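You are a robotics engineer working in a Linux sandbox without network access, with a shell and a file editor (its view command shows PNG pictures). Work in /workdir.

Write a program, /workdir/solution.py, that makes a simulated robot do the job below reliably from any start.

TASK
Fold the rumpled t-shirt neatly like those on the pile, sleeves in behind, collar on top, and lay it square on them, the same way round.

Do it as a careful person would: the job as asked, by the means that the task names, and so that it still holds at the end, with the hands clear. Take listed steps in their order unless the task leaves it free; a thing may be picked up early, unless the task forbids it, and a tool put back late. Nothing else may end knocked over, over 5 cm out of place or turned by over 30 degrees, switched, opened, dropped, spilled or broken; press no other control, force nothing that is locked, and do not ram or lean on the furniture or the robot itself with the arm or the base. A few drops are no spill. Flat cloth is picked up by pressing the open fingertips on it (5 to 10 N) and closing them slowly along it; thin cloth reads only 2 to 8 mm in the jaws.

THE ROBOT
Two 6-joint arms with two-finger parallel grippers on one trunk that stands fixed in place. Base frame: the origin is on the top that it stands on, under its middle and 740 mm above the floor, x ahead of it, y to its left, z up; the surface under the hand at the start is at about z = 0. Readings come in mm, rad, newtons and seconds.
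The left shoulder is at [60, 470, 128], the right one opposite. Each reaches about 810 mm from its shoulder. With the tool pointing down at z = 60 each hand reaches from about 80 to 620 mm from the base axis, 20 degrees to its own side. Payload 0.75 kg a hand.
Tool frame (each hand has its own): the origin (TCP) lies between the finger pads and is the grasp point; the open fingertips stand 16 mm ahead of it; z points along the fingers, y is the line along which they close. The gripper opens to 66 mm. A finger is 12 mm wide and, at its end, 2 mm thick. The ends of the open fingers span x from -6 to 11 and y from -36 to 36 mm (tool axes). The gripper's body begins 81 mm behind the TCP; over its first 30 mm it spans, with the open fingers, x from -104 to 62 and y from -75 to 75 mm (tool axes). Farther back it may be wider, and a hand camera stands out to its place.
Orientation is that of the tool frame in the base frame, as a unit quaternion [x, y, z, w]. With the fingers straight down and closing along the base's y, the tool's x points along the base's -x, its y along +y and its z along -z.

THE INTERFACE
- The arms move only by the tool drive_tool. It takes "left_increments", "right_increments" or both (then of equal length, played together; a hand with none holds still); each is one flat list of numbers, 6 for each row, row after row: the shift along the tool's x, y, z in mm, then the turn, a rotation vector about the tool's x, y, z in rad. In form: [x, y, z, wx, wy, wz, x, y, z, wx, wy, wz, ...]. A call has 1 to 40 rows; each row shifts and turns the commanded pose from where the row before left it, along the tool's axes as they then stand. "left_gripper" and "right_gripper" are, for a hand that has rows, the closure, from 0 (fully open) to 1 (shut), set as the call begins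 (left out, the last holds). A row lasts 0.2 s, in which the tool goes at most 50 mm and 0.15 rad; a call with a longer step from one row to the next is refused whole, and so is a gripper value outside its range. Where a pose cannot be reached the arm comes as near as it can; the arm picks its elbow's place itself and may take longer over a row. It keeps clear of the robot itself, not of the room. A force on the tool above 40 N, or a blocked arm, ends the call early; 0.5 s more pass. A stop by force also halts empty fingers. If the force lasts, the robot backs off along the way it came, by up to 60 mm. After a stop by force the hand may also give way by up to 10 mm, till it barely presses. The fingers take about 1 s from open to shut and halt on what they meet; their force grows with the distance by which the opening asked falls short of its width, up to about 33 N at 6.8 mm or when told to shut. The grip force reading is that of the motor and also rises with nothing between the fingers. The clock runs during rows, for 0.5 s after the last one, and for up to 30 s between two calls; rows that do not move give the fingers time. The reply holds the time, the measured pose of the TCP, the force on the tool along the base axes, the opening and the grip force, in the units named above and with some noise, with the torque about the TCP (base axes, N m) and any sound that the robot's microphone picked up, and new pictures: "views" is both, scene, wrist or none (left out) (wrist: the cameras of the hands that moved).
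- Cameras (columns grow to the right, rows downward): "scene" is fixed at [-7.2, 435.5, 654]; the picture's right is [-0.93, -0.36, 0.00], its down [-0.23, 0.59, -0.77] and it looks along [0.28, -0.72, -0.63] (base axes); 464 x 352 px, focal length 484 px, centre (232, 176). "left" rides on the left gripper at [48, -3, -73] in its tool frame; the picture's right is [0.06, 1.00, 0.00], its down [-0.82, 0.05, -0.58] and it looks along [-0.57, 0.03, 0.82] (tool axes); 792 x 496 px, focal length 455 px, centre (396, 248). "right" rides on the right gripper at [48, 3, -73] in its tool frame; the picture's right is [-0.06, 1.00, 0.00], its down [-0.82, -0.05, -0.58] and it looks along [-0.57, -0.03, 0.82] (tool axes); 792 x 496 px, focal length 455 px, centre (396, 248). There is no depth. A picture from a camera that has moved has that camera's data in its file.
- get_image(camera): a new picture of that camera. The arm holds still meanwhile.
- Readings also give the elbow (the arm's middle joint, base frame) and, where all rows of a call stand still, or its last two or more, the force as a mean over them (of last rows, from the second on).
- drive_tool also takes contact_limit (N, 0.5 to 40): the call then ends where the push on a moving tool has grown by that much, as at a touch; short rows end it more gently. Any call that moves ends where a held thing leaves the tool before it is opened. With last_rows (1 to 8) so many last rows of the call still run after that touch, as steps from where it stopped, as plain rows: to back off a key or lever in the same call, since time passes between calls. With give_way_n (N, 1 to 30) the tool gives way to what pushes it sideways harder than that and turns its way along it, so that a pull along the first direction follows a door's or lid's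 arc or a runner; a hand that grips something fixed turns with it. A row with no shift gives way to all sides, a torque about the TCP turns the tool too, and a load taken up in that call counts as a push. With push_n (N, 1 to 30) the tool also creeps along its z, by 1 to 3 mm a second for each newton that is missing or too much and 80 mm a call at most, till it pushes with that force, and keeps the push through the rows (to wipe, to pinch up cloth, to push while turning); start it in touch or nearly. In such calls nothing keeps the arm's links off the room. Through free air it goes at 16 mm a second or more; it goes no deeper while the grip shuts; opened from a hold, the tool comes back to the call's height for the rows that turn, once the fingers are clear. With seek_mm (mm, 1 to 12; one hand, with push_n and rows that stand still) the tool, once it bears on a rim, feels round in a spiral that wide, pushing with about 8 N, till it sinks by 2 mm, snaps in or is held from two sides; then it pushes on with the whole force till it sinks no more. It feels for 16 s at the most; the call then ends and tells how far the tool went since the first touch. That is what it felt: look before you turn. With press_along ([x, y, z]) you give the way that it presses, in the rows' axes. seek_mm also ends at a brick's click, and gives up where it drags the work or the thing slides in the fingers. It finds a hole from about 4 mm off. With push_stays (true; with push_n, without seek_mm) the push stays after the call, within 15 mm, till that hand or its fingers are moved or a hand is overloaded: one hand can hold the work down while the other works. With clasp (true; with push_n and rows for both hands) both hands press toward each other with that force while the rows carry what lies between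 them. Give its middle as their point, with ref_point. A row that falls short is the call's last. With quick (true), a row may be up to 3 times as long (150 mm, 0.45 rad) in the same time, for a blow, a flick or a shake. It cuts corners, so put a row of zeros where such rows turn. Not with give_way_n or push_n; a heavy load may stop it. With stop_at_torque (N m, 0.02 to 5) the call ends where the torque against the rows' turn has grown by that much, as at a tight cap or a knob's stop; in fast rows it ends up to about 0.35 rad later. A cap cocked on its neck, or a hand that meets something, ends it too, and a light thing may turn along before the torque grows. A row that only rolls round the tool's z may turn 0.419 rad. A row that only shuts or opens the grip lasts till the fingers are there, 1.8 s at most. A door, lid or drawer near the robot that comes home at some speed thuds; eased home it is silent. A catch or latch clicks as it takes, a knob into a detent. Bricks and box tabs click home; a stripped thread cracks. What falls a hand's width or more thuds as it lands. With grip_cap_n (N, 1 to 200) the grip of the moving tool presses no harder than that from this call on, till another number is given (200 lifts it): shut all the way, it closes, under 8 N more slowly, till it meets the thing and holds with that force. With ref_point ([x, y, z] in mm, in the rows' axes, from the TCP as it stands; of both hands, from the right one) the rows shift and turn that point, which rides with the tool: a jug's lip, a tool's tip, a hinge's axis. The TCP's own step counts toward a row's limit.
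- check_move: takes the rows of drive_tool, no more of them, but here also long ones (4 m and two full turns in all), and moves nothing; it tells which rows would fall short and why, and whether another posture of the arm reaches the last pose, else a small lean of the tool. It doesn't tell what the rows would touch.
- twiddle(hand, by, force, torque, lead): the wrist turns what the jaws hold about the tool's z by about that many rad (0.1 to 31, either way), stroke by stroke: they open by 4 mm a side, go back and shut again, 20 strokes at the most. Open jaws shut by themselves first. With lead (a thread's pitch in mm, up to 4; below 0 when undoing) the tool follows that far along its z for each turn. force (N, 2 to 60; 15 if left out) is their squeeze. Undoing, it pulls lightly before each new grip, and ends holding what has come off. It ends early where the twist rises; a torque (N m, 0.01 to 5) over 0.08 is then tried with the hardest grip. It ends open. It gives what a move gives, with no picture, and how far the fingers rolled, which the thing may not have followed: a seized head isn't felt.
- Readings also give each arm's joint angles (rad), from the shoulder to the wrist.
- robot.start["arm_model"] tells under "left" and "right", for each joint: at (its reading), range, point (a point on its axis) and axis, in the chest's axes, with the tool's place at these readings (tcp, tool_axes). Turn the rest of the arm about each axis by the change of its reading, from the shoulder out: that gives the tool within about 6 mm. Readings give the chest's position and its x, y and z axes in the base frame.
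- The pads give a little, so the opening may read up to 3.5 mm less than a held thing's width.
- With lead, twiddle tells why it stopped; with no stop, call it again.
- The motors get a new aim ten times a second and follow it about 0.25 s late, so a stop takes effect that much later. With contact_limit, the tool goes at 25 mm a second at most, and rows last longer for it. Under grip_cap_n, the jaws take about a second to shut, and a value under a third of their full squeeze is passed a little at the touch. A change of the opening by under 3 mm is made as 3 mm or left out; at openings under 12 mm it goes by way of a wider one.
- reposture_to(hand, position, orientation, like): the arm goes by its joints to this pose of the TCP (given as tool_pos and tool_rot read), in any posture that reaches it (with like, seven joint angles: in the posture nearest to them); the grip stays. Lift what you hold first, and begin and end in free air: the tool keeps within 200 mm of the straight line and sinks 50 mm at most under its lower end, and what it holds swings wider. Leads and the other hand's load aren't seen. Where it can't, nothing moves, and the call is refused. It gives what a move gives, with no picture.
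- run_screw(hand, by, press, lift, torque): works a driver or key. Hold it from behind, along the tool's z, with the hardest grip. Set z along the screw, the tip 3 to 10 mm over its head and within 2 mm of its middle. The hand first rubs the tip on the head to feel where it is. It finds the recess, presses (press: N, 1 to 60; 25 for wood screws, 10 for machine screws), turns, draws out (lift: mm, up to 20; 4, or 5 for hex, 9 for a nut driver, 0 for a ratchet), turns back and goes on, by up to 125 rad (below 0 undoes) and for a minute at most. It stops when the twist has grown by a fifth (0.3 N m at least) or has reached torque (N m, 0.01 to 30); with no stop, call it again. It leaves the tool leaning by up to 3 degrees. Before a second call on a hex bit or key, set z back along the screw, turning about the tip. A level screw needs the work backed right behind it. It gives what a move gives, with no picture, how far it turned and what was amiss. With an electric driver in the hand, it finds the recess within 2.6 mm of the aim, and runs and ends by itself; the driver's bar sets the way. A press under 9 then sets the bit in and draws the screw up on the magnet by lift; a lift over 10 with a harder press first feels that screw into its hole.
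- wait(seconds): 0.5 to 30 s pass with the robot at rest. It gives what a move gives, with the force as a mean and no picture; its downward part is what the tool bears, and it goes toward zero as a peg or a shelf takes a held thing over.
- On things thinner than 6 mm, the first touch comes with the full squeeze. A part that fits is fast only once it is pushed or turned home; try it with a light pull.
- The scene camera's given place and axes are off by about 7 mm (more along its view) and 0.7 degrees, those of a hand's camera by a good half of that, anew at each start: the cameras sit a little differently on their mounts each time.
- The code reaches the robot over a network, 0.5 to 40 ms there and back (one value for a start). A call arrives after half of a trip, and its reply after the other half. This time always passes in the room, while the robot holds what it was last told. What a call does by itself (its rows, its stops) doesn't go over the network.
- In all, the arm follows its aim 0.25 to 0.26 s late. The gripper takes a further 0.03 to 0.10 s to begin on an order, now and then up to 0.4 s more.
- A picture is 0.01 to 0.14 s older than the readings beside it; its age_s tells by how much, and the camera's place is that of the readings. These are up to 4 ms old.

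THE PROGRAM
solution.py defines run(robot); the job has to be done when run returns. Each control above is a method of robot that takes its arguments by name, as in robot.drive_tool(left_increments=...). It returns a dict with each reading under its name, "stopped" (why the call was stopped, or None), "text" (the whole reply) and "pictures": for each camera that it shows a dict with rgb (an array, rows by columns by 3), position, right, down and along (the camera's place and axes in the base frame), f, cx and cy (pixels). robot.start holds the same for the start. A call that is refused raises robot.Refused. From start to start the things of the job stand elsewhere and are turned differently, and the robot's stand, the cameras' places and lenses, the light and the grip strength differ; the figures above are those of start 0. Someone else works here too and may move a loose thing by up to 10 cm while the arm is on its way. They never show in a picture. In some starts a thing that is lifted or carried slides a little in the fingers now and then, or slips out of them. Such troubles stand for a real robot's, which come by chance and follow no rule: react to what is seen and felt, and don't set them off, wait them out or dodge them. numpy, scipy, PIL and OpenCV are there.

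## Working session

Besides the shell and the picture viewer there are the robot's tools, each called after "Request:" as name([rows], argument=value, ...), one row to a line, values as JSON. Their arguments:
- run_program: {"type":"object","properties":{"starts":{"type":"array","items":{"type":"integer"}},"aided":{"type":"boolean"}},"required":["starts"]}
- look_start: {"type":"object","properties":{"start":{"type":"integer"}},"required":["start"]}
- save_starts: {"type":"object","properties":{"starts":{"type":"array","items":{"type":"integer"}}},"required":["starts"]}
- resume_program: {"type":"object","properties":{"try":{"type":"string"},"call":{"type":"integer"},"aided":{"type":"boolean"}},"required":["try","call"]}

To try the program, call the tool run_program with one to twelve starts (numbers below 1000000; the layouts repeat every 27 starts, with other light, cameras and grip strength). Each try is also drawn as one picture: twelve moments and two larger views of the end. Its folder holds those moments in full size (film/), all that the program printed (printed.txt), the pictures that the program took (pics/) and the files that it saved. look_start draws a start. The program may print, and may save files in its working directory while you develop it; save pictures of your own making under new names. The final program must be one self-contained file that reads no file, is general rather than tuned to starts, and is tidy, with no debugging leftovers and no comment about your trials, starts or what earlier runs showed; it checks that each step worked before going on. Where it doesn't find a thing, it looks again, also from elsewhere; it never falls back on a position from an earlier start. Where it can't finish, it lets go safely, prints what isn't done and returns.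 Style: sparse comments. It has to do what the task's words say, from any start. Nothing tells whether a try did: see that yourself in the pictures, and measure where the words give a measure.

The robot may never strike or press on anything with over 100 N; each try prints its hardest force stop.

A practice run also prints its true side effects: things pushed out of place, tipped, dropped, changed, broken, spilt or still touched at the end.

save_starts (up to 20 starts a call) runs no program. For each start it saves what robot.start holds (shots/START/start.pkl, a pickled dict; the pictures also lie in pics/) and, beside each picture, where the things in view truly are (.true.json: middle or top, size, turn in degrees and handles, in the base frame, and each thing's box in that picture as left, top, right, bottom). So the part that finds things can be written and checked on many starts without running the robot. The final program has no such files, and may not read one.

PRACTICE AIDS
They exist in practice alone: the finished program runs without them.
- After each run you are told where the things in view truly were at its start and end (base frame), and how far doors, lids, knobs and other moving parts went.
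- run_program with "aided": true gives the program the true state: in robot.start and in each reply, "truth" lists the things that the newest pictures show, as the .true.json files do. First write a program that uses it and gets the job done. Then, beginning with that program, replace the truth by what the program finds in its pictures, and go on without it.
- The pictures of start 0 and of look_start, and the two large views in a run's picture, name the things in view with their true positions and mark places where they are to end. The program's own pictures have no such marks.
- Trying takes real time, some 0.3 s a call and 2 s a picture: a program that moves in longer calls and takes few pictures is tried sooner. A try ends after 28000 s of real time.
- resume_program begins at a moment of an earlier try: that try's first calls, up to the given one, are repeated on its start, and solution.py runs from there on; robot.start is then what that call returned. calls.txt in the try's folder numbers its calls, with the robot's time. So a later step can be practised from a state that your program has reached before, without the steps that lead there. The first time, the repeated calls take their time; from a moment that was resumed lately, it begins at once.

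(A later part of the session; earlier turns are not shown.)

View /workdir/view/a.png

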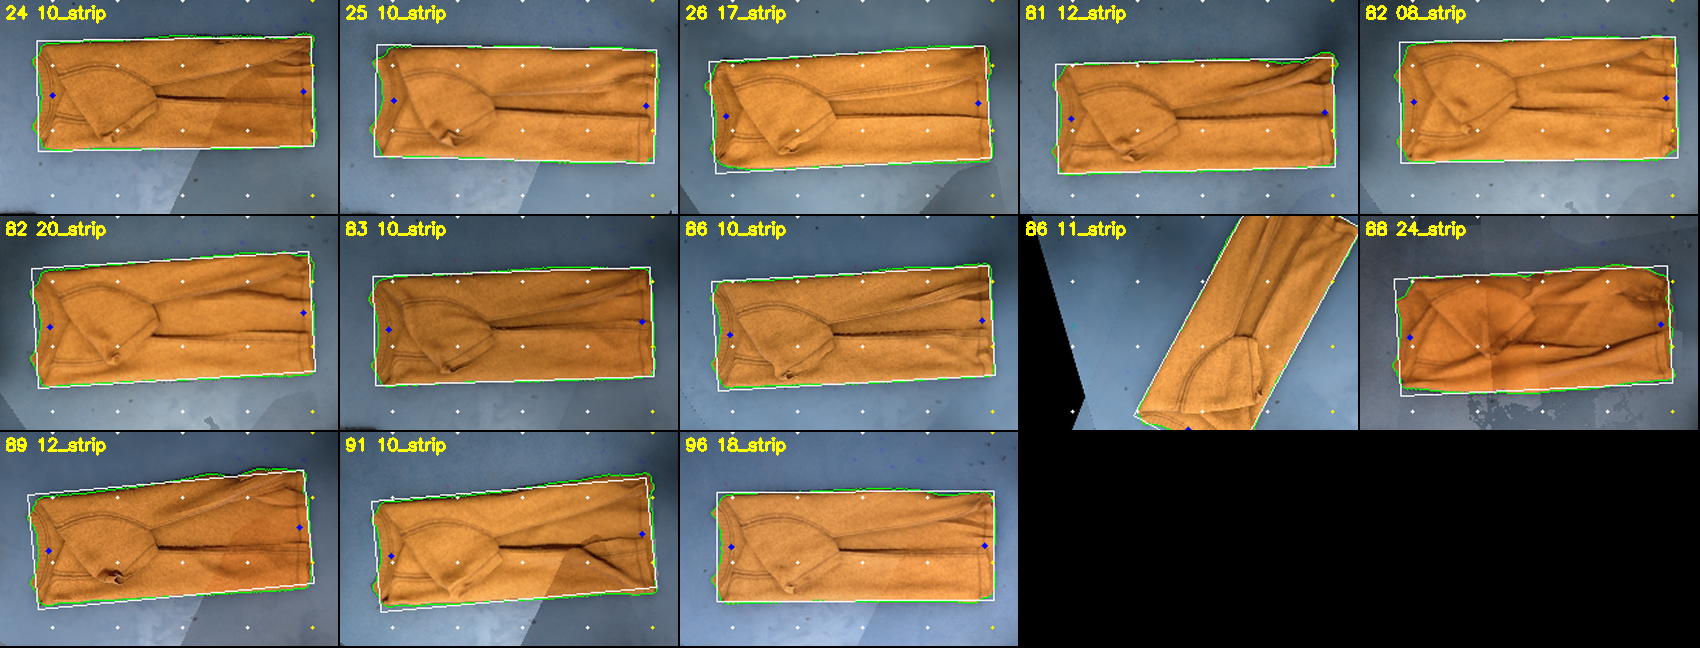

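```bash
cd /workdir && wc -l src/*.py && cat mk.sh && cat src/motion.py
```

```text
   78 src/debug.py
  335 src/hands.py
  315 src/job.py
  307 src/motion.py
  132 src/shape.py
  278 src/vision.py
 1445 total
#!/bin/bash
cd /workdir; if [ $# = 0 ]; then set -- src/motion.py src/vision.py src/shape.py src/hands.py src/job.py src/debug.py; fi
cat "$@" > solution.py; python3 -m py_compile solution.py
import contextlib
import copy
import itertools
import math
import re

import cv2
import numpy as np
from scipy import ndimage, optimize
from scipy.spatial.transform import Rotation as Rot

UP = np.array([0.0, 0.0, 1.0])
TIP = 16.0
QUARTER = math.pi / 2
# The hand as balls in the tool's frame: x, y, z and radius.
HAND = np.array([(0, 0, 0, 14), (0, 15, -42, 18), (0, -15, -42, 18), (0, 55, -95, 26), (0, -55, -95, 26),
                 (0, 0, -100, 30), (0, 0, -150, 38), (0, 0, -200, 45), (50, 0, -78, 16), (-55, 0, -105, 18),
                 (-96, 0, -112, 28)], float)
# The forearm as balls: share of the way from the wrist to the elbow, and radius.
FOREARM = np.array([(0.2, 42), (0.4, 38), (0.6, 38), (0.8, 38)])
RADII = np.r_[HAND[:, 3], FOREARM[:, 1]]


class Trouble(Exception):
    pass


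def expect(condition, trouble):
    if not condition:
        raise Trouble(trouble)


def unit(v):
    v = np.asarray(v, float)
    return v / (np.linalg.norm(v) + 1e-12)


def wrap(a):
    return (a + math.pi) % (2 * math.pi) - math.pi


def heading(v):
    return math.atan2(v[1], v[0])


def ray(a):
    return np.array([math.cos(a), math.sin(a)])


def at(xy, z):
    return np.array([xy[0], xy[1], z], float)


def rz(a):
    c, s = math.cos(a), math.sin(a)
    return np.array([[c, -s, 0], [s, c, 0], [0, 0, 1.0]])


def ry(a):
    c, s = math.cos(a), math.sin(a)
    return np.array([[c, 0, s], [0, 1.0, 0], [-s, 0, c]])


def tilt(lean, toward):
    """The turn that makes downward fingers point toward a heading."""
    return rz(toward) @ ry(-lean) @ rz(-toward)


def tool_axes(yaw, lean=0.0, toward=0.0):
    """Fingers down, closing across the heading yaw, then leant."""
    return rz(toward) @ ry(-lean) @ rz(yaw - toward) * (-1, 1, -1)


def pose_of(mark):
    """A mark holds the fingertips' place, the hand's yaw, and its lean as a vector in the table's plane."""
    R = tool_axes(mark[3], math.hypot(mark[4], mark[5]), heading(mark[4:]))
    return mark[:3] - TIP * R[:, 2], R


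def mark(xy, z, yaw=0.0, lean=(0.0, 0.0)):
    return np.array([xy[0], xy[1], z, yaw, *lean], float)


class Arm:
    """One arm. Its poses are true ones: the joints' errors are taken off on the way to the motors."""

    BEND = 0.196
    SWING = 1.3

    def __init__(self, name, start):
        model = start["arm_model"][name]
        points = np.array(model["point"], float)
        self.name = name
        self.side = 1.0 if points[1, 1] > 0 else -1.0
        self.shoulder = points[1] + np.array(start["chest position"], float)
        self.upper = np.linalg.norm(points[3] - points[1])
        self.fore = np.linalg.norm(points[5] - points[3])
        self.hand = np.linalg.norm(np.array(model["tcp"]) - points[5])
        self.limits = np.array(model["range"], float)[[0, 1, 3, 4, 5, 6]]
        self.error = np.zeros(12)
        self.view = self.fingers = self.blind = None
        self.wall, self.pile = 1e3, None
        self.read(start)
        self.sync()

    def read(self, reply):
        self.reading = (np.array(reply[self.name + "_tool_pos"], float),
                        Rot.from_quat(reply[self.name + "_tool_rot"]).as_matrix())
        self.pos, self.rot = self.true(*self.reading)
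        self.width = reply[self.name + "_gripper_width"]

    def sync(self):
        self.p, self.R, self.adrift = self.pos.copy(), self.rot.copy(), True

    def correct(self, error):
        sent = self.motor(self.p, self.R)
        self.error = np.array(error)
        self.p, self.R = self.true(*sent)
        self.pos, self.rot = self.true(*self.reading)

    def true(self, p, R):
        return self.pose(self.joints(p, R) + self.error[:6])

    def motor(self, p, R):
        return self.pose(self.joints(p, R) - self.error[:6])

    def tips(self):
        return self.pos + TIP * self.rot[:, 2]

    def bearing(self, p):
        return heading(np.asarray(p)[:2] - self.shoulder[:2])

    def joints(self, p, R):
        w = p - self.hand * R[:, 2] - self.shoulder
        a, b = self.upper, self.fore
        d = np.clip(np.linalg.norm(w), 50, a + b - 1e-3)
        first = math.atan2(math.hypot(w[0], w[1]), w[2]) - math.acos((a * a + d * d - b * b) / (2 * a * d))
        elbow = math.pi - math.acos((a * a + b * b - d * d) / (2 * a * b))
        M = (rz(heading(w)) @ ry(first + elbow)).T @ R
        return np.array([heading(w), first - self.BEND, elbow + self.BEND, math.atan2(M[1, 2], M[0, 2]),
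                         math.acos(np.clip(M[2, 2], -1, 1)), math.atan2(M[2, 1], -M[2, 0])])

    def pose(self, q):
        first, pitch = q[1] + self.BEND, q[1] + q[2]
        R = rz(q[0]) @ ry(pitch) @ rz(q[3]) @ ry(q[4]) @ rz(q[5])
        w = rz(q[0]) @ (self.upper * ry(first)[:, 2] + self.fore * ry(pitch)[:, 2])
        return self.shoulder + w + self.hand * R[:, 2], R

    def balls(self, p, R):
        q, wrist = self.joints(p, R), p - self.hand * R[:, 2]
        elbow = self.shoulder + self.upper * rz(q[0]) @ ry(q[1] + self.BEND)[:, 2]
        return np.vstack([p + HAND[:, :3] @ R.T, wrist + FOREARM[:, :1] * (elbow - wrist)])

    def strain(self, p, R, yaw=None):
        """By how much the pose passes each bound of the arm and the room, in rad or in 100 mm."""
        q = self.joints(p, R) - self.error[:6]
        if yaw is not None:
            q[5] = q[0] - yaw + wrap(q[5] - q[0] + yaw)
        balls, size = p + HAND[:, :3] @ R.T, HAND[:, 3]
        low = balls[:, 2] - size
        floor = self.pile.top * np.clip(1 - self.pile.outside(balls[:, :2]) / 40, 0, 1) if self.pile else 0.0
        off = np.linalg.norm(balls[:, :2] - self.shoulder[:2], axis=1)
        column = np.hypot(off, np.maximum(balls[:, 2] - 140, 0)) - size
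        foot = np.hypot(np.maximum(off - 70, 0), np.maximum(balls[:, 2] - 49, 0)) - 0.7 * size
        wrist = p - self.hand * R[:, 2] - self.shoulder
        room = [np.linalg.norm(wrist) - (self.upper + self.fore - 16), 75 - np.linalg.norm(wrist[:2]),
                (balls[:, 0] + size).max() - (self.wall - 14), (floor + 6 - low)[1:].max(),
                62 - column.min(), 74 - foot.min(), (42 + size - np.linalg.norm(balls[:, :2], axis=1)).max()]
        return np.maximum(np.r_[np.array(room) / 100, self.limits[:, 0] + 0.1 - q, q - self.limits[:, 1] + 0.1,
                                0.3 - q[4], abs(q[3]) - 1.4, 4 * (abs(q[0]) - self.SWING)], 0)

    def reaches(self, p, R):
        return self.strain(np.asarray(p, float), R).max() < 0.03

    def mark(self):
        z, bearing = self.R[:, 2], self.bearing(self.p)
        lean = math.acos(np.clip(-z[2], -1, 1))
        yaw = heading(-(tilt(-lean, heading(z)) @ self.R)[:, 0])
        roll = bearing - self.joints(self.p, self.R)[5]
        return np.r_[self.p + TIP * z, roll + wrap(yaw - roll), lean * unit(z[:2])]

    def swing(self, start, end):
        """Poses along a straight line in the joints."""
        q0, q1 = self.joints(*start), self.joints(*end)
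        return [self.pose(q0 + (q1 - q0) * share) for share in np.linspace(0, 1, 13)]


def gap(poses):
    """The free room between the two arms, given the pose of each."""
    a, b = (arm.balls(*pose[:2]) for arm, pose in poses.items())
    return (np.linalg.norm(a[:, None] - b, axis=2) - RADII[:, None] - RADII).min()


def hides(balls, eye, points):
    """Which points an arm's balls hide from the eye."""
    rays = points - eye
    rays /= np.linalg.norm(rays, axis=1, keepdims=True)
    ahead = np.maximum(rays @ (balls - eye).T, 0)
    return (((balls - eye) ** 2).sum(1) - ahead ** 2 < (RADII + 15) ** 2).any(1)


def settle(wanted, before=None, level=False, strict=True):
    """The marks nearest to the wanted ones that the arms can hold together, and what the changes cost.

    Only yaw and lean are changed. With level, the slant of the line between a hand's fingertips is kept."""
    arms = list(wanted)

    def marks(x):
        return {arm: wanted[arm] + np.r_[0, 0, 0, change] for arm, change in zip(arms, x.reshape(-1, 3))}

    def faults(x):
        poses = {arm: (*pose_of(m), m[3]) for arm, m in marks(x).items()}
        near = [max(0.0, 14 - gap(poses)) / 100] if len(arms) > 1 else []
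        return np.concatenate([arm.strain(*pose) for arm, pose in poses.items()] + [near])

    def misfit(x, weight):
        slant = [4.0 * level * (m[4:] @ ray(m[3] + QUARTER) - wanted[arm][4:] @ ray(wanted[arm][3] + QUARTER))
                 for arm, m in marks(x).items()]
        return np.r_[x * np.tile((1.0 + level, 1, 1), len(arms)), slant, 0.5 * (x - start), weight * faults(x)]

    x = start = np.zeros(3 * len(arms)) if before is None else before
    for weight in (15, 40, 100):
        fit = optimize.least_squares(misfit, x + 0.01, method="lm", ftol=3e-3, xtol=3e-3, max_nfev=20 * len(x), args=(weight,))
        x = fit.x
        if faults(x).max() < 0.025 or not strict:
            return marks(x), x, fit.cost
    raise Trouble(" and ".join(f"the {arm.name} hand cannot get to {np.round(wanted[arm][:3])}" for arm in arms))


def resample(path, shares):
    """Poses at the given (fractional) indices of a list of poses."""
    out = []
    for s in shares:
        i = min(int(s), len(path) - 2)
        (p0, R0), (p1, R1) = path[i], path[i + 1]
        turn = Rot.from_matrix(R0.T @ R1).as_rotvec()
        out.append((p0 + (p1 - p0) * (s - i), R0 @ Rot.from_rotvec(turn * (s - i)).as_matrix()))
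    return out


def rows_of(path):
    rows = []
    for (p0, R0), (p1, R1) in zip(path, path[1:]):
        rows += [*(R0.T @ (p1 - p0)), *Rot.from_matrix(R0.T @ R1).as_rotvec()]
    return [round(float(v), 5) for v in rows]


class Rig:
    def __init__(self, robot):
        self.robot = robot
        self.arms = self.left, self.right = Arm("left", robot.start), Arm("right", robot.start)
        self.last = robot.start

    def take(self, reply):
        self.last = reply
        for arm in self.arms:
            arm.read(reply)
        return reply

    def move(self, paths, step=40.0, turn=0.135, rest=0, **options):
        """Leads each arm through its poses; all arms start and end together. True if it got there."""
        paths = {arm: [(arm.p, arm.R)] + [(np.asarray(p, float), R) for p, R in way] for arm, way in paths.items()}
        n = max(len(way) for way in paths.values()) - 1
        even = {arm: resample(way, np.linspace(0, len(way) - 1, n + 1)) for arm, way in paths.items()}
        cost = np.zeros(n)
        for way in even.values():
            for i, ((p0, R0), (p1, R1)) in enumerate(zip(way, way[1:])):
                angle = Rot.from_matrix(R0.T @ R1).magnitude()
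                cost[i] = max(cost[i], np.linalg.norm(p1 - p0) / step, angle / turn, 1e-6)
        clock = np.concatenate([[0], np.cumsum(cost)])
        shares = np.interp(np.linspace(0, clock[-1], int(math.ceil(clock[-1])) + 1), clock, np.arange(n + 1))
        return self.play({arm: resample(way, shares) + [way[-1]] * rest for arm, way in even.items()}, **options)

    def play(self, paths, grip=None, **options):
        """Plays paths of one pose a row; the first pose of each is where the arm was last sent."""
        count = len(next(iter(paths.values()))) - 1
        for first in range(0, count, 40):
            call = dict(options)
            for arm, way in paths.items():
                call[arm.name + "_increments"] = rows_of([arm.motor(*pose) for pose in way[first:first + 41]])
                if grip is not None:
                    call[arm.name + "_gripper"] = grip
            reply = self.take(self.robot.drive_tool(**call))
            short = {key.split()[0]: int(re.search(r"\d+", str(text))[0])
                     for key, text in reply.items() if "out of reach" in key}
            for arm, way in paths.items():
                arm.p, arm.R = way[min(first + min(short.values(), default=40), count)]
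                if reply["stopped"] or arm.name in short or (short and np.linalg.norm(arm.p - arm.pos) > 25):
                    arm.sync()
                elif "push_n" in options:
                    # A push leaves the command a little beyond what the fingers touch.
                    arm.p = arm.p + ((arm.pos - arm.p) @ arm.R[:, 2] + 5) * arm.R[:, 2]
            if short or reply["stopped"]:
                return False
        return True

    def hold(self, arms, rows=1, **options):
        return self.play({arm: [(arm.p, arm.R)] * (rows + 1) for arm in arms}, **options)

    def anchor(self, arm):
        """Gives the arm its pose outright, since a stop leaves its command in doubt."""
        p, R = arm.motor(arm.p, arm.R)
        with contextlib.suppress(self.robot.Refused):
            self.take(self.robot.reposture_to(hand=arm.name, position=p.round(1).tolist(),
                                              orientation=Rot.from_matrix(R).as_quat().round(5).tolist(),
                                              like=list(self.last[arm.name + "_joint angles"])))
            arm.adrift = False
```

```bash
cd /workdir && cat src/hands.py
```

```text
def between(steps, spacing):
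    """The steps, each a mark for every hand, with more put in so that no hand goes farther than the spacing."""
    out = steps[:1]
    for a, b in zip(steps, steps[1:]):
        n = 1 + int(max(np.linalg.norm((b[arm] - a[arm]) * (1, 1, 1, 120, 120, 120)) for arm in a) / spacing)
        out += [{arm: a[arm] + (b[arm] - a[arm]) * k / n for arm in a} for k in range(1, n + 1)]
    return out


def first_possible(attempt, options):
    trouble = Trouble("there is no way to take the shirt")
    for option in options:
        try:
            return attempt(option)
        except Trouble as error:
            log('no plan', error)
            trouble = error
    raise trouble


class Eyes(Rig):
    """Looking with the hands' cameras."""

    def __init__(self, robot):
        super().__init__(robot)
        self.wall, self.pile, self.views, self.mask, self.print, self.unseen = None, None, [], None, None, None

    def travel(self, goals, **options):
        """Takes empty hands to poses in free air, by way of places farther apart if they would meet."""
        def drawn_back(arm, pose):
            away = max(0.0, min(120.0, np.linalg.norm(pose[0][:2] - arm.shoulder[:2]) - 330))
            return pose[0] + at(-away * ray(arm.bearing(pose[0])), 20), pose[1]

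        def route(arm, leave, arrive):
            here = (arm.p, arm.R)
            if arm not in goals:
                return [here, here]
            stops = [here] + [drawn_back(arm, here)] * leave + [drawn_back(arm, goals[arm])] * arrive + [goals[arm]]
            return [pose for a, b in zip(stops, stops[1:]) for pose in arm.swing(a, b)]

        for arm in goals:
            if arm.adrift:
                self.anchor(arm)
        routes = []
        for leave, arrive in ((0, 0), (0, 1), (1, 0), (1, 1)):
            paths = {arm: route(arm, leave, arrive) for arm in self.arms}
            even = [resample(way, np.linspace(0, len(way) - 1, 25)) for way in paths.values()]
            gaps = [gap(dict(zip(paths, poses))) for poses in zip(*even)]
            routes.append((min(gaps), paths))
            if min(gaps) > min(30, gaps[0] - 3, gaps[-1] - 3):
                break
        room, paths = max(routes, key=lambda option: option[0])
        log('gap', room, leave, arrive) if room < 12 else None
        expect(room > min(-10, gaps[0] - 3), "the hands are in each other's way")
        arrived = self.move({arm: paths[arm] for arm in goals}, step=80, turn=0.25, quick=True, **options)
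        expect(not self.last["stopped"], "a hand met something on its way")
        return arrived

    def overhead(self, arm, xy, height=520.0, back=40.0):
        """A pose from which the hand's camera, rolled to the top, looks down on xy."""
        bearing = -arm.side * min(-arm.side * arm.bearing(xy), arm.SWING - 0.04)
        reach = np.linalg.norm(xy - arm.shoulder[:2])
        for back, roll in itertools.product(np.arange(back, 500.0, 20.0), (2.92, 2.8)):
            lean = 0.6 + math.atan2(back - 40, height + 90)
            pose = (at(arm.shoulder[:2] + (reach - back) * ray(bearing), height),
                    tool_axes(bearing + roll * arm.side, lean, bearing))
            if arm.reaches(*pose):
                return pose
        return self.parked(arm)

    def upright(self, arm, xy, z):
        return pose_of(settle({arm: mark(xy, z, arm.bearing(xy))})[0][arm])

    def parked(self, arm):
        bearing = -0.1 * arm.side
        return at(arm.shoulder[:2] + 330 * ray(bearing), 400), tool_axes(bearing + 2.92 * arm.side, 0.6, bearing)

    def park(self, *arms):
        self.travel({arm: self.parked(arm) for arm in arms or self.arms}, grip=0.0)

    def shoot(self, goals):
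        self.travel(goals, rest=2, grip=0.0, views="wrist")
        return [View(self.last["pictures"][arm.name], arm) for arm in goals]

    def tour(self, shift):
        """Pictures of the table from high up with the hands rolled over, and from low down with them upright."""
        def poses(pose, *spots):
            return {arm: pose(arm, np.add(spot[:2], shift), spot[2]) for arm, spot in zip(self.arms, spots)}

        views = []
        self.park()
        for spots in (((400, 330, 500), (250, -30, 520)), ((330, 170, 520), (300, -230, 520)),
                      ((250, -20, 520), (420, -380, 480))):
            views += self.shoot(poses(self.overhead, *spots))
        self.travel(poses(self.overhead, (380, 300, 400), (380, -300, 400)))
        for spots in (((300, 260, 265), (330, -60, 185)), ((330, 80, 185), (300, -260, 265))):
            views += self.shoot(poses(self.upright, *spots))
        return views

    def survey(self):
        """Sets the cameras right by the marks on the table, and finds the table's end and the pile."""
        scene, views = View(self.robot.start["pictures"]["scene"]), []
        for shift in ((0, 0), (50, -40), (-30, 50)):
            self.views = self.tour(shift)
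            views += self.views
            for arm in self.arms:
                own = [view for view in views if view.arm is arm]
                arm.view, arm.fingers = own[-1], find_fingers(own)
                arm.blind = grown(np.pad(arm.fingers[1:-1, 1:-1], 1, constant_values=True), 12)
            for view in views:
                view.sort()
            agreeing = calibrate([scene] + views, self.arms)
            self.wall = self.left.wall = self.right.wall = find_wall(views)
            self.note_pile(find_pile(self.views, self.wall))
            log('survey', agreeing, self.wall, self.pile and vars(self.pile))
            if self.pile and min(agreeing) >= 30:
                return
        expect(self.pile, "the pile is not to be seen")

    def note_pile(self, pile):
        self.pile = self.left.pile = self.right.pile = pile

    def sight(self, arm, pose, points):
        """The hand's camera at the pose, and how steeply it would look on each point: 0 if not at all."""
        view = copy.copy(arm.view)
        view.q = arm.joints(*pose) - arm.error[:6]
        view.aim(arm.error)
        column, row = np.clip(view.pixels(points), 0, np.array(arm.blind.shape[::-1]) - 1).astype(int).T
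        rays = view.place - points
        return view.place, rays[:, 2] / np.linalg.norm(rays, axis=1) * ~arm.blind[row, column]

    def look(self, area):
        """A picture by each hand, from the poses that show the area best."""
        points = np.array([at(area.place(a * area.length, b * area.width), area.top)
                           for a, b in itertools.product(np.linspace(-0.5, 0.5, 5), repeat=2)])
        options = []
        for arm in self.arms:
            poses = [self.overhead(arm, area.centre + shift, height, back)
                     for shift in itertools.product((-90, 0, 90), repeat=2)
                     for height, back in ((500, 40), (500, 140), (500, 240), (400, 40))]
            options.append([(pose, arm.balls(*pose), *self.sight(arm, pose, points)) for pose in poses])

        def worth(pair):
            steep = [own[3] * ~hides(other[1], own[2], points) for own, other in (pair, pair[::-1])]
            room = gap({arm: option[0] for arm, option in zip(self.arms, pair)})
            best, second = np.max(steep, axis=0), np.min(steep, axis=0)
            return best.mean() + 0.3 * second.mean() + 2 * (best > 0).mean() + min(room - 60, 0) / 50

        best = max(itertools.product(*options), key=worth)
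        return self.shoot({arm: option[0] for arm, option in zip(self.arms, best)})

    def locate_pile(self):
        """Finds the pile again near its last place; returns the pictures of it."""
        views = []
        for size in (300, 480):
            views += self.look(Slab(self.pile.centre, self.pile.yaw, size, size, self.pile.top))
            pile = find_pile(views, self.wall, self.pile.centre, self.pile.top)
            log('pile again', pile and vars(pile))
            if pile and (size > 300 or np.linalg.norm(pile.centre - self.pile.centre) < 10):
                self.note_pile(pile)
                return views
        raise Trouble("the pile is not to be seen")

    def pile_moved(self):
        table = np.any([view.plan(view.table, self.pile.top) for view in self.views], axis=0)
        return any((grown(part, -5) & filled(self.pile.corners(-8))).sum() > 30 for part in blobs(table, 2500))

    def shirt(self, z=4.0):
        """Where the last pictures show the shirt on the table; notes its print, and edges that they leave unseen."""
        cloth, table, vivid = (np.zeros(SHAPE, bool) for _ in range(3))
        corners = self.pile.corners(10)
        for view in self.views:
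            shadow = view.ground(view.pixels([at(c, self.pile.top) for c in corners]), z)
            hidden = filled(cv2.convexHull(np.vstack([shadow, corners]).astype(np.float32))[:, 0])
            cloth |= view.plan(view.cloth, z) & ~hidden
            vivid |= view.plan(view.print, z) & ~hidden
            table |= view.plan(view.table, z)
        mask = grown(grown((cloth | vivid) & ~table & (GRID[..., 0] < self.wall - 8), 2), -2)
        parts = blobs(grown(grown(ndimage.binary_fill_holes(mask), -2), 2), 2000)
        if not parts:
            return None
        self.mask = parts[0]
        holes = blobs(grown(grown(grown(grown(self.mask, 40), -40) & ~grown(cloth, 1), -3), 4), 300)
        self.print = next((hole for hole in holes if (hole & vivid).sum() > 200), None)
        if self.print is not None:
            self.mask = ndimage.binary_fill_holes(self.mask | self.print & hull_of(self.mask))
        self.unseen = grown(self.mask, 1) & ~self.mask & ~grown(table, 5) & (GRID[..., 0] < self.wall - 20)
        return self.mask

    def find(self, area=None):
        """Looks for the shirt in the area, then elsewhere, and once more where its edge was out of sight."""
        areas = [Slab((self.wall - 250, y), QUARTER, 520, 460, 4.0) for y in (220.0, 430.0, -250.0)]
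        level = area.top if area else 4.0
        for area in [area] * bool(area) + areas:
            self.views = self.look(area)
            if self.pile_moved():
                self.locate_pile()
            if self.shirt(level) is not None:
                log('unseen', self.unseen.sum())
                if self.unseen.sum() > 20:
                    self.views += self.look(Slab(GRID[self.unseen].mean(0), 0.0, 240, 240, level))
                    self.shirt(level)
                    log('unseen still', self.unseen.sum())
                return self.mask
        raise Trouble("the shirt is not to be seen")


class Hands(Eyes):
    """Pinching, carrying and letting go."""

    def __init__(self, robot):
        super().__init__(robot)
        self.holding = []

    def plan(self, ways):
        """Steps that the arms can follow. A way starts with its pinch, whose yaw is the heading of the ridge it raises."""
        steps = between([dict(zip(ways, marks)) for marks in zip(*ways.values())], 110)

        def turned(step, rolls):
            return {arm: step[arm] + (0, 0, 0, roll, 0, 0) for arm, roll in zip(ways, rolls)}

        def rolls_of(arm):
            ridge, bearing = ways[arm][0][3], arm.bearing(ways[arm][0])
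            return [0.0] if arm in self.holding else [bearing - ridge + wrap(ridge + k - bearing) for k in (0, math.pi)]

        def follow(option):
            path = [option[2]]
            for step in steps[1:]:
                path.append(settle(turned(step, option[1]), path[-1][1]))
            return [step[0] for step in path]

        options = []
        for rolls in itertools.product(*map(rolls_of, ways)):
            with contextlib.suppress(Trouble):
                first = settle(turned(steps[0], rolls), level=True)
                options.append((first[2] + settle(turned(steps[-1], rolls))[2], rolls, first))
        return first_possible(follow, sorted(options, key=lambda option: option[0]))

    def reachable(self, step):
        """The step, if the hands can get there with their fingers one way round or the other."""
        settle({arm: mark(m, m[2], arm.bearing(m) + wrap(2 * (m[3] - arm.bearing(m))) / 2, m[4:])
                for arm, m in step.items()})
        return step

    def pinch(self, marks, opening=36.0, force=6.0, draw=0.0):
        """Presses the open fingertips on the cloth and closes them along it. True if every hand holds some.

        While they close, the hands come nearer to each other, each by draw."""
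        above = settle({arm: m + (0, 0, 70, 0, 0, 0) for arm, m in marks.items()})[0]
        arms = [arm for arm in marks if arm not in self.holding]
        goals = {arm: pose_of(above[arm]) for arm in arms}
        if not self.travel(goals, grip=1 - opening / 66):
            self.park(*arms)
            expect(self.travel(goals, grip=1 - opening / 66), "the hands cannot get over the shirt")
        self.holding += arms
        middle = np.mean([m[:2] for m in marks.values()], axis=0)
        for inset, push in ((0, force), (7, 10), (15, 10)):
            if inset:
                log('missed', [arm.name for arm in arms])
                self.move({arm: [(arm.p - 35 * arm.R[:, 2], arm.R)] for arm in arms}, step=35)
                self.hold(arms, 1, grip=1 - opening / 66)
            poses = {arm: pose_of(marks[arm] + mark(inset * inward(self.mask, marks[arm][:2]), 0)) for arm in arms}
            self.move({arm: [(p - 9 * R[:, 2], R)] for arm, (p, R) in poses.items()}, step=35)
            for rows in (5, 2, 3, 3):
                heights = [arm.pos[2] for arm in arms]
                self.hold(arms, rows, push_n=push)
                if rows < 5 and all(z - arm.pos[2] < 1.5 for z, arm in zip(heights, arms)):
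                    break
            log('touch', *[np.round(arm.tips() - marks[arm][:3]) for arm in arms])
            shares = (0, 1 / 3, 2 / 3, 1, 1) if draw else (0, 0, 0)
            self.play({arm: [(arm.p + at(share * draw * unit(middle - marks[arm][:2]), 0), arm.R) for share in shares]
                       for arm in arms}, grip=1.0, push_n=push)
            log('shut', *[(np.round(arm.tips() - marks[arm][:3]), arm.width) for arm in arms])
            arms = [arm for arm in arms if arm.width < 0.6]
            if not arms:
                break
        return self.holds()

    def holds(self):
        return all(arm.width > 0.6 for arm in self.holding)

    def as_held(self, steps, pull):
        """The steps after a pinch, with the hands as far apart as it left them, and each pulling a little more."""
        def line(step):
            return unit(step[self.left][:2] - step[self.right][:2])

        off = {arm: (arm.tips() - steps[0][arm][:3])[:2] @ line(steps[0]) + arm.side * pull for arm in self.arms}
        log('as held', *off.values())
        return [{arm: step[arm] + mark(off[arm] * line(step), 0) for arm in self.arms} for step in steps[1:]]

    def carry(self, steps, step=45.0, **options):
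        """Follows the steps from where the hands are, past any that fall short. True if they still hold the cloth."""
        fine = between([{arm: arm.mark() for arm in steps[0]}] + list(steps), 35)[1:]
        while fine:
            paths = {arm: [pose_of(marks[arm]) for marks in fine] for arm in steps[0]}
            if self.move(paths, step=step, turn=0.14, **options):
                break
            if self.last["stopped"]:
                return False
            apart = sum(np.linalg.norm([p - arm.pos for p, _ in way], axis=1) for arm, way in paths.items())
            fine = fine[np.argmin(apart) + 2:]
        return self.holds()

    def release(self, opening=28.0, keep=()):
        arms, self.holding = [arm for arm in self.holding if arm not in keep], list(keep)
        if arms:
            self.hold(arms, 1, grip=1 - opening / 66)
            self.carry([settle({arm: arm.mark() + np.r_[up * UP - back * arm.R[:, 2], 0, 0, 0] for arm in arms},
                               strict=False)[0] for up, back in ((12, 20), (70, 45))])

    def set_down(self):
        """Lowers whatever the hands still hold on to the table and lets go."""
        loaded = [arm for arm in self.holding if arm.width > 0.6 and arm.p[2] > 90]
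        if loaded:
            self.release(keep=loaded)
            marks = {arm: arm.mark() for arm in loaded}
            shift = (350, 280 if loaded == [self.left] else 120) - np.mean([m[:2] for m in marks.values()], axis=0)
            with contextlib.suppress(Trouble):
                for arm in set(self.arms) - set(loaded):
                    self.park(arm)
                self.carry(first_possible(self.plan, (
                    {arm: [m, mark(m[:2] + share * shift / 2, m[2], m[3]), mark(m[:2] + share * shift, 45, m[3])]
                     for arm, m in marks.items()} for share in (1, 0.5, 0)))[1:])
        self.release()

    def handle(self, steps, opening=36.0, step=45.0, loose=28.0):
        """Pinches, carries and lets go. True if the cloth was held all the way."""
        if self.pinch(steps[0], opening) and self.carry(steps[1:], step):
            self.release(loose)
            return True
        log('lost', *[arm.width for arm in self.holding])
        self.set_down()
        return False
```

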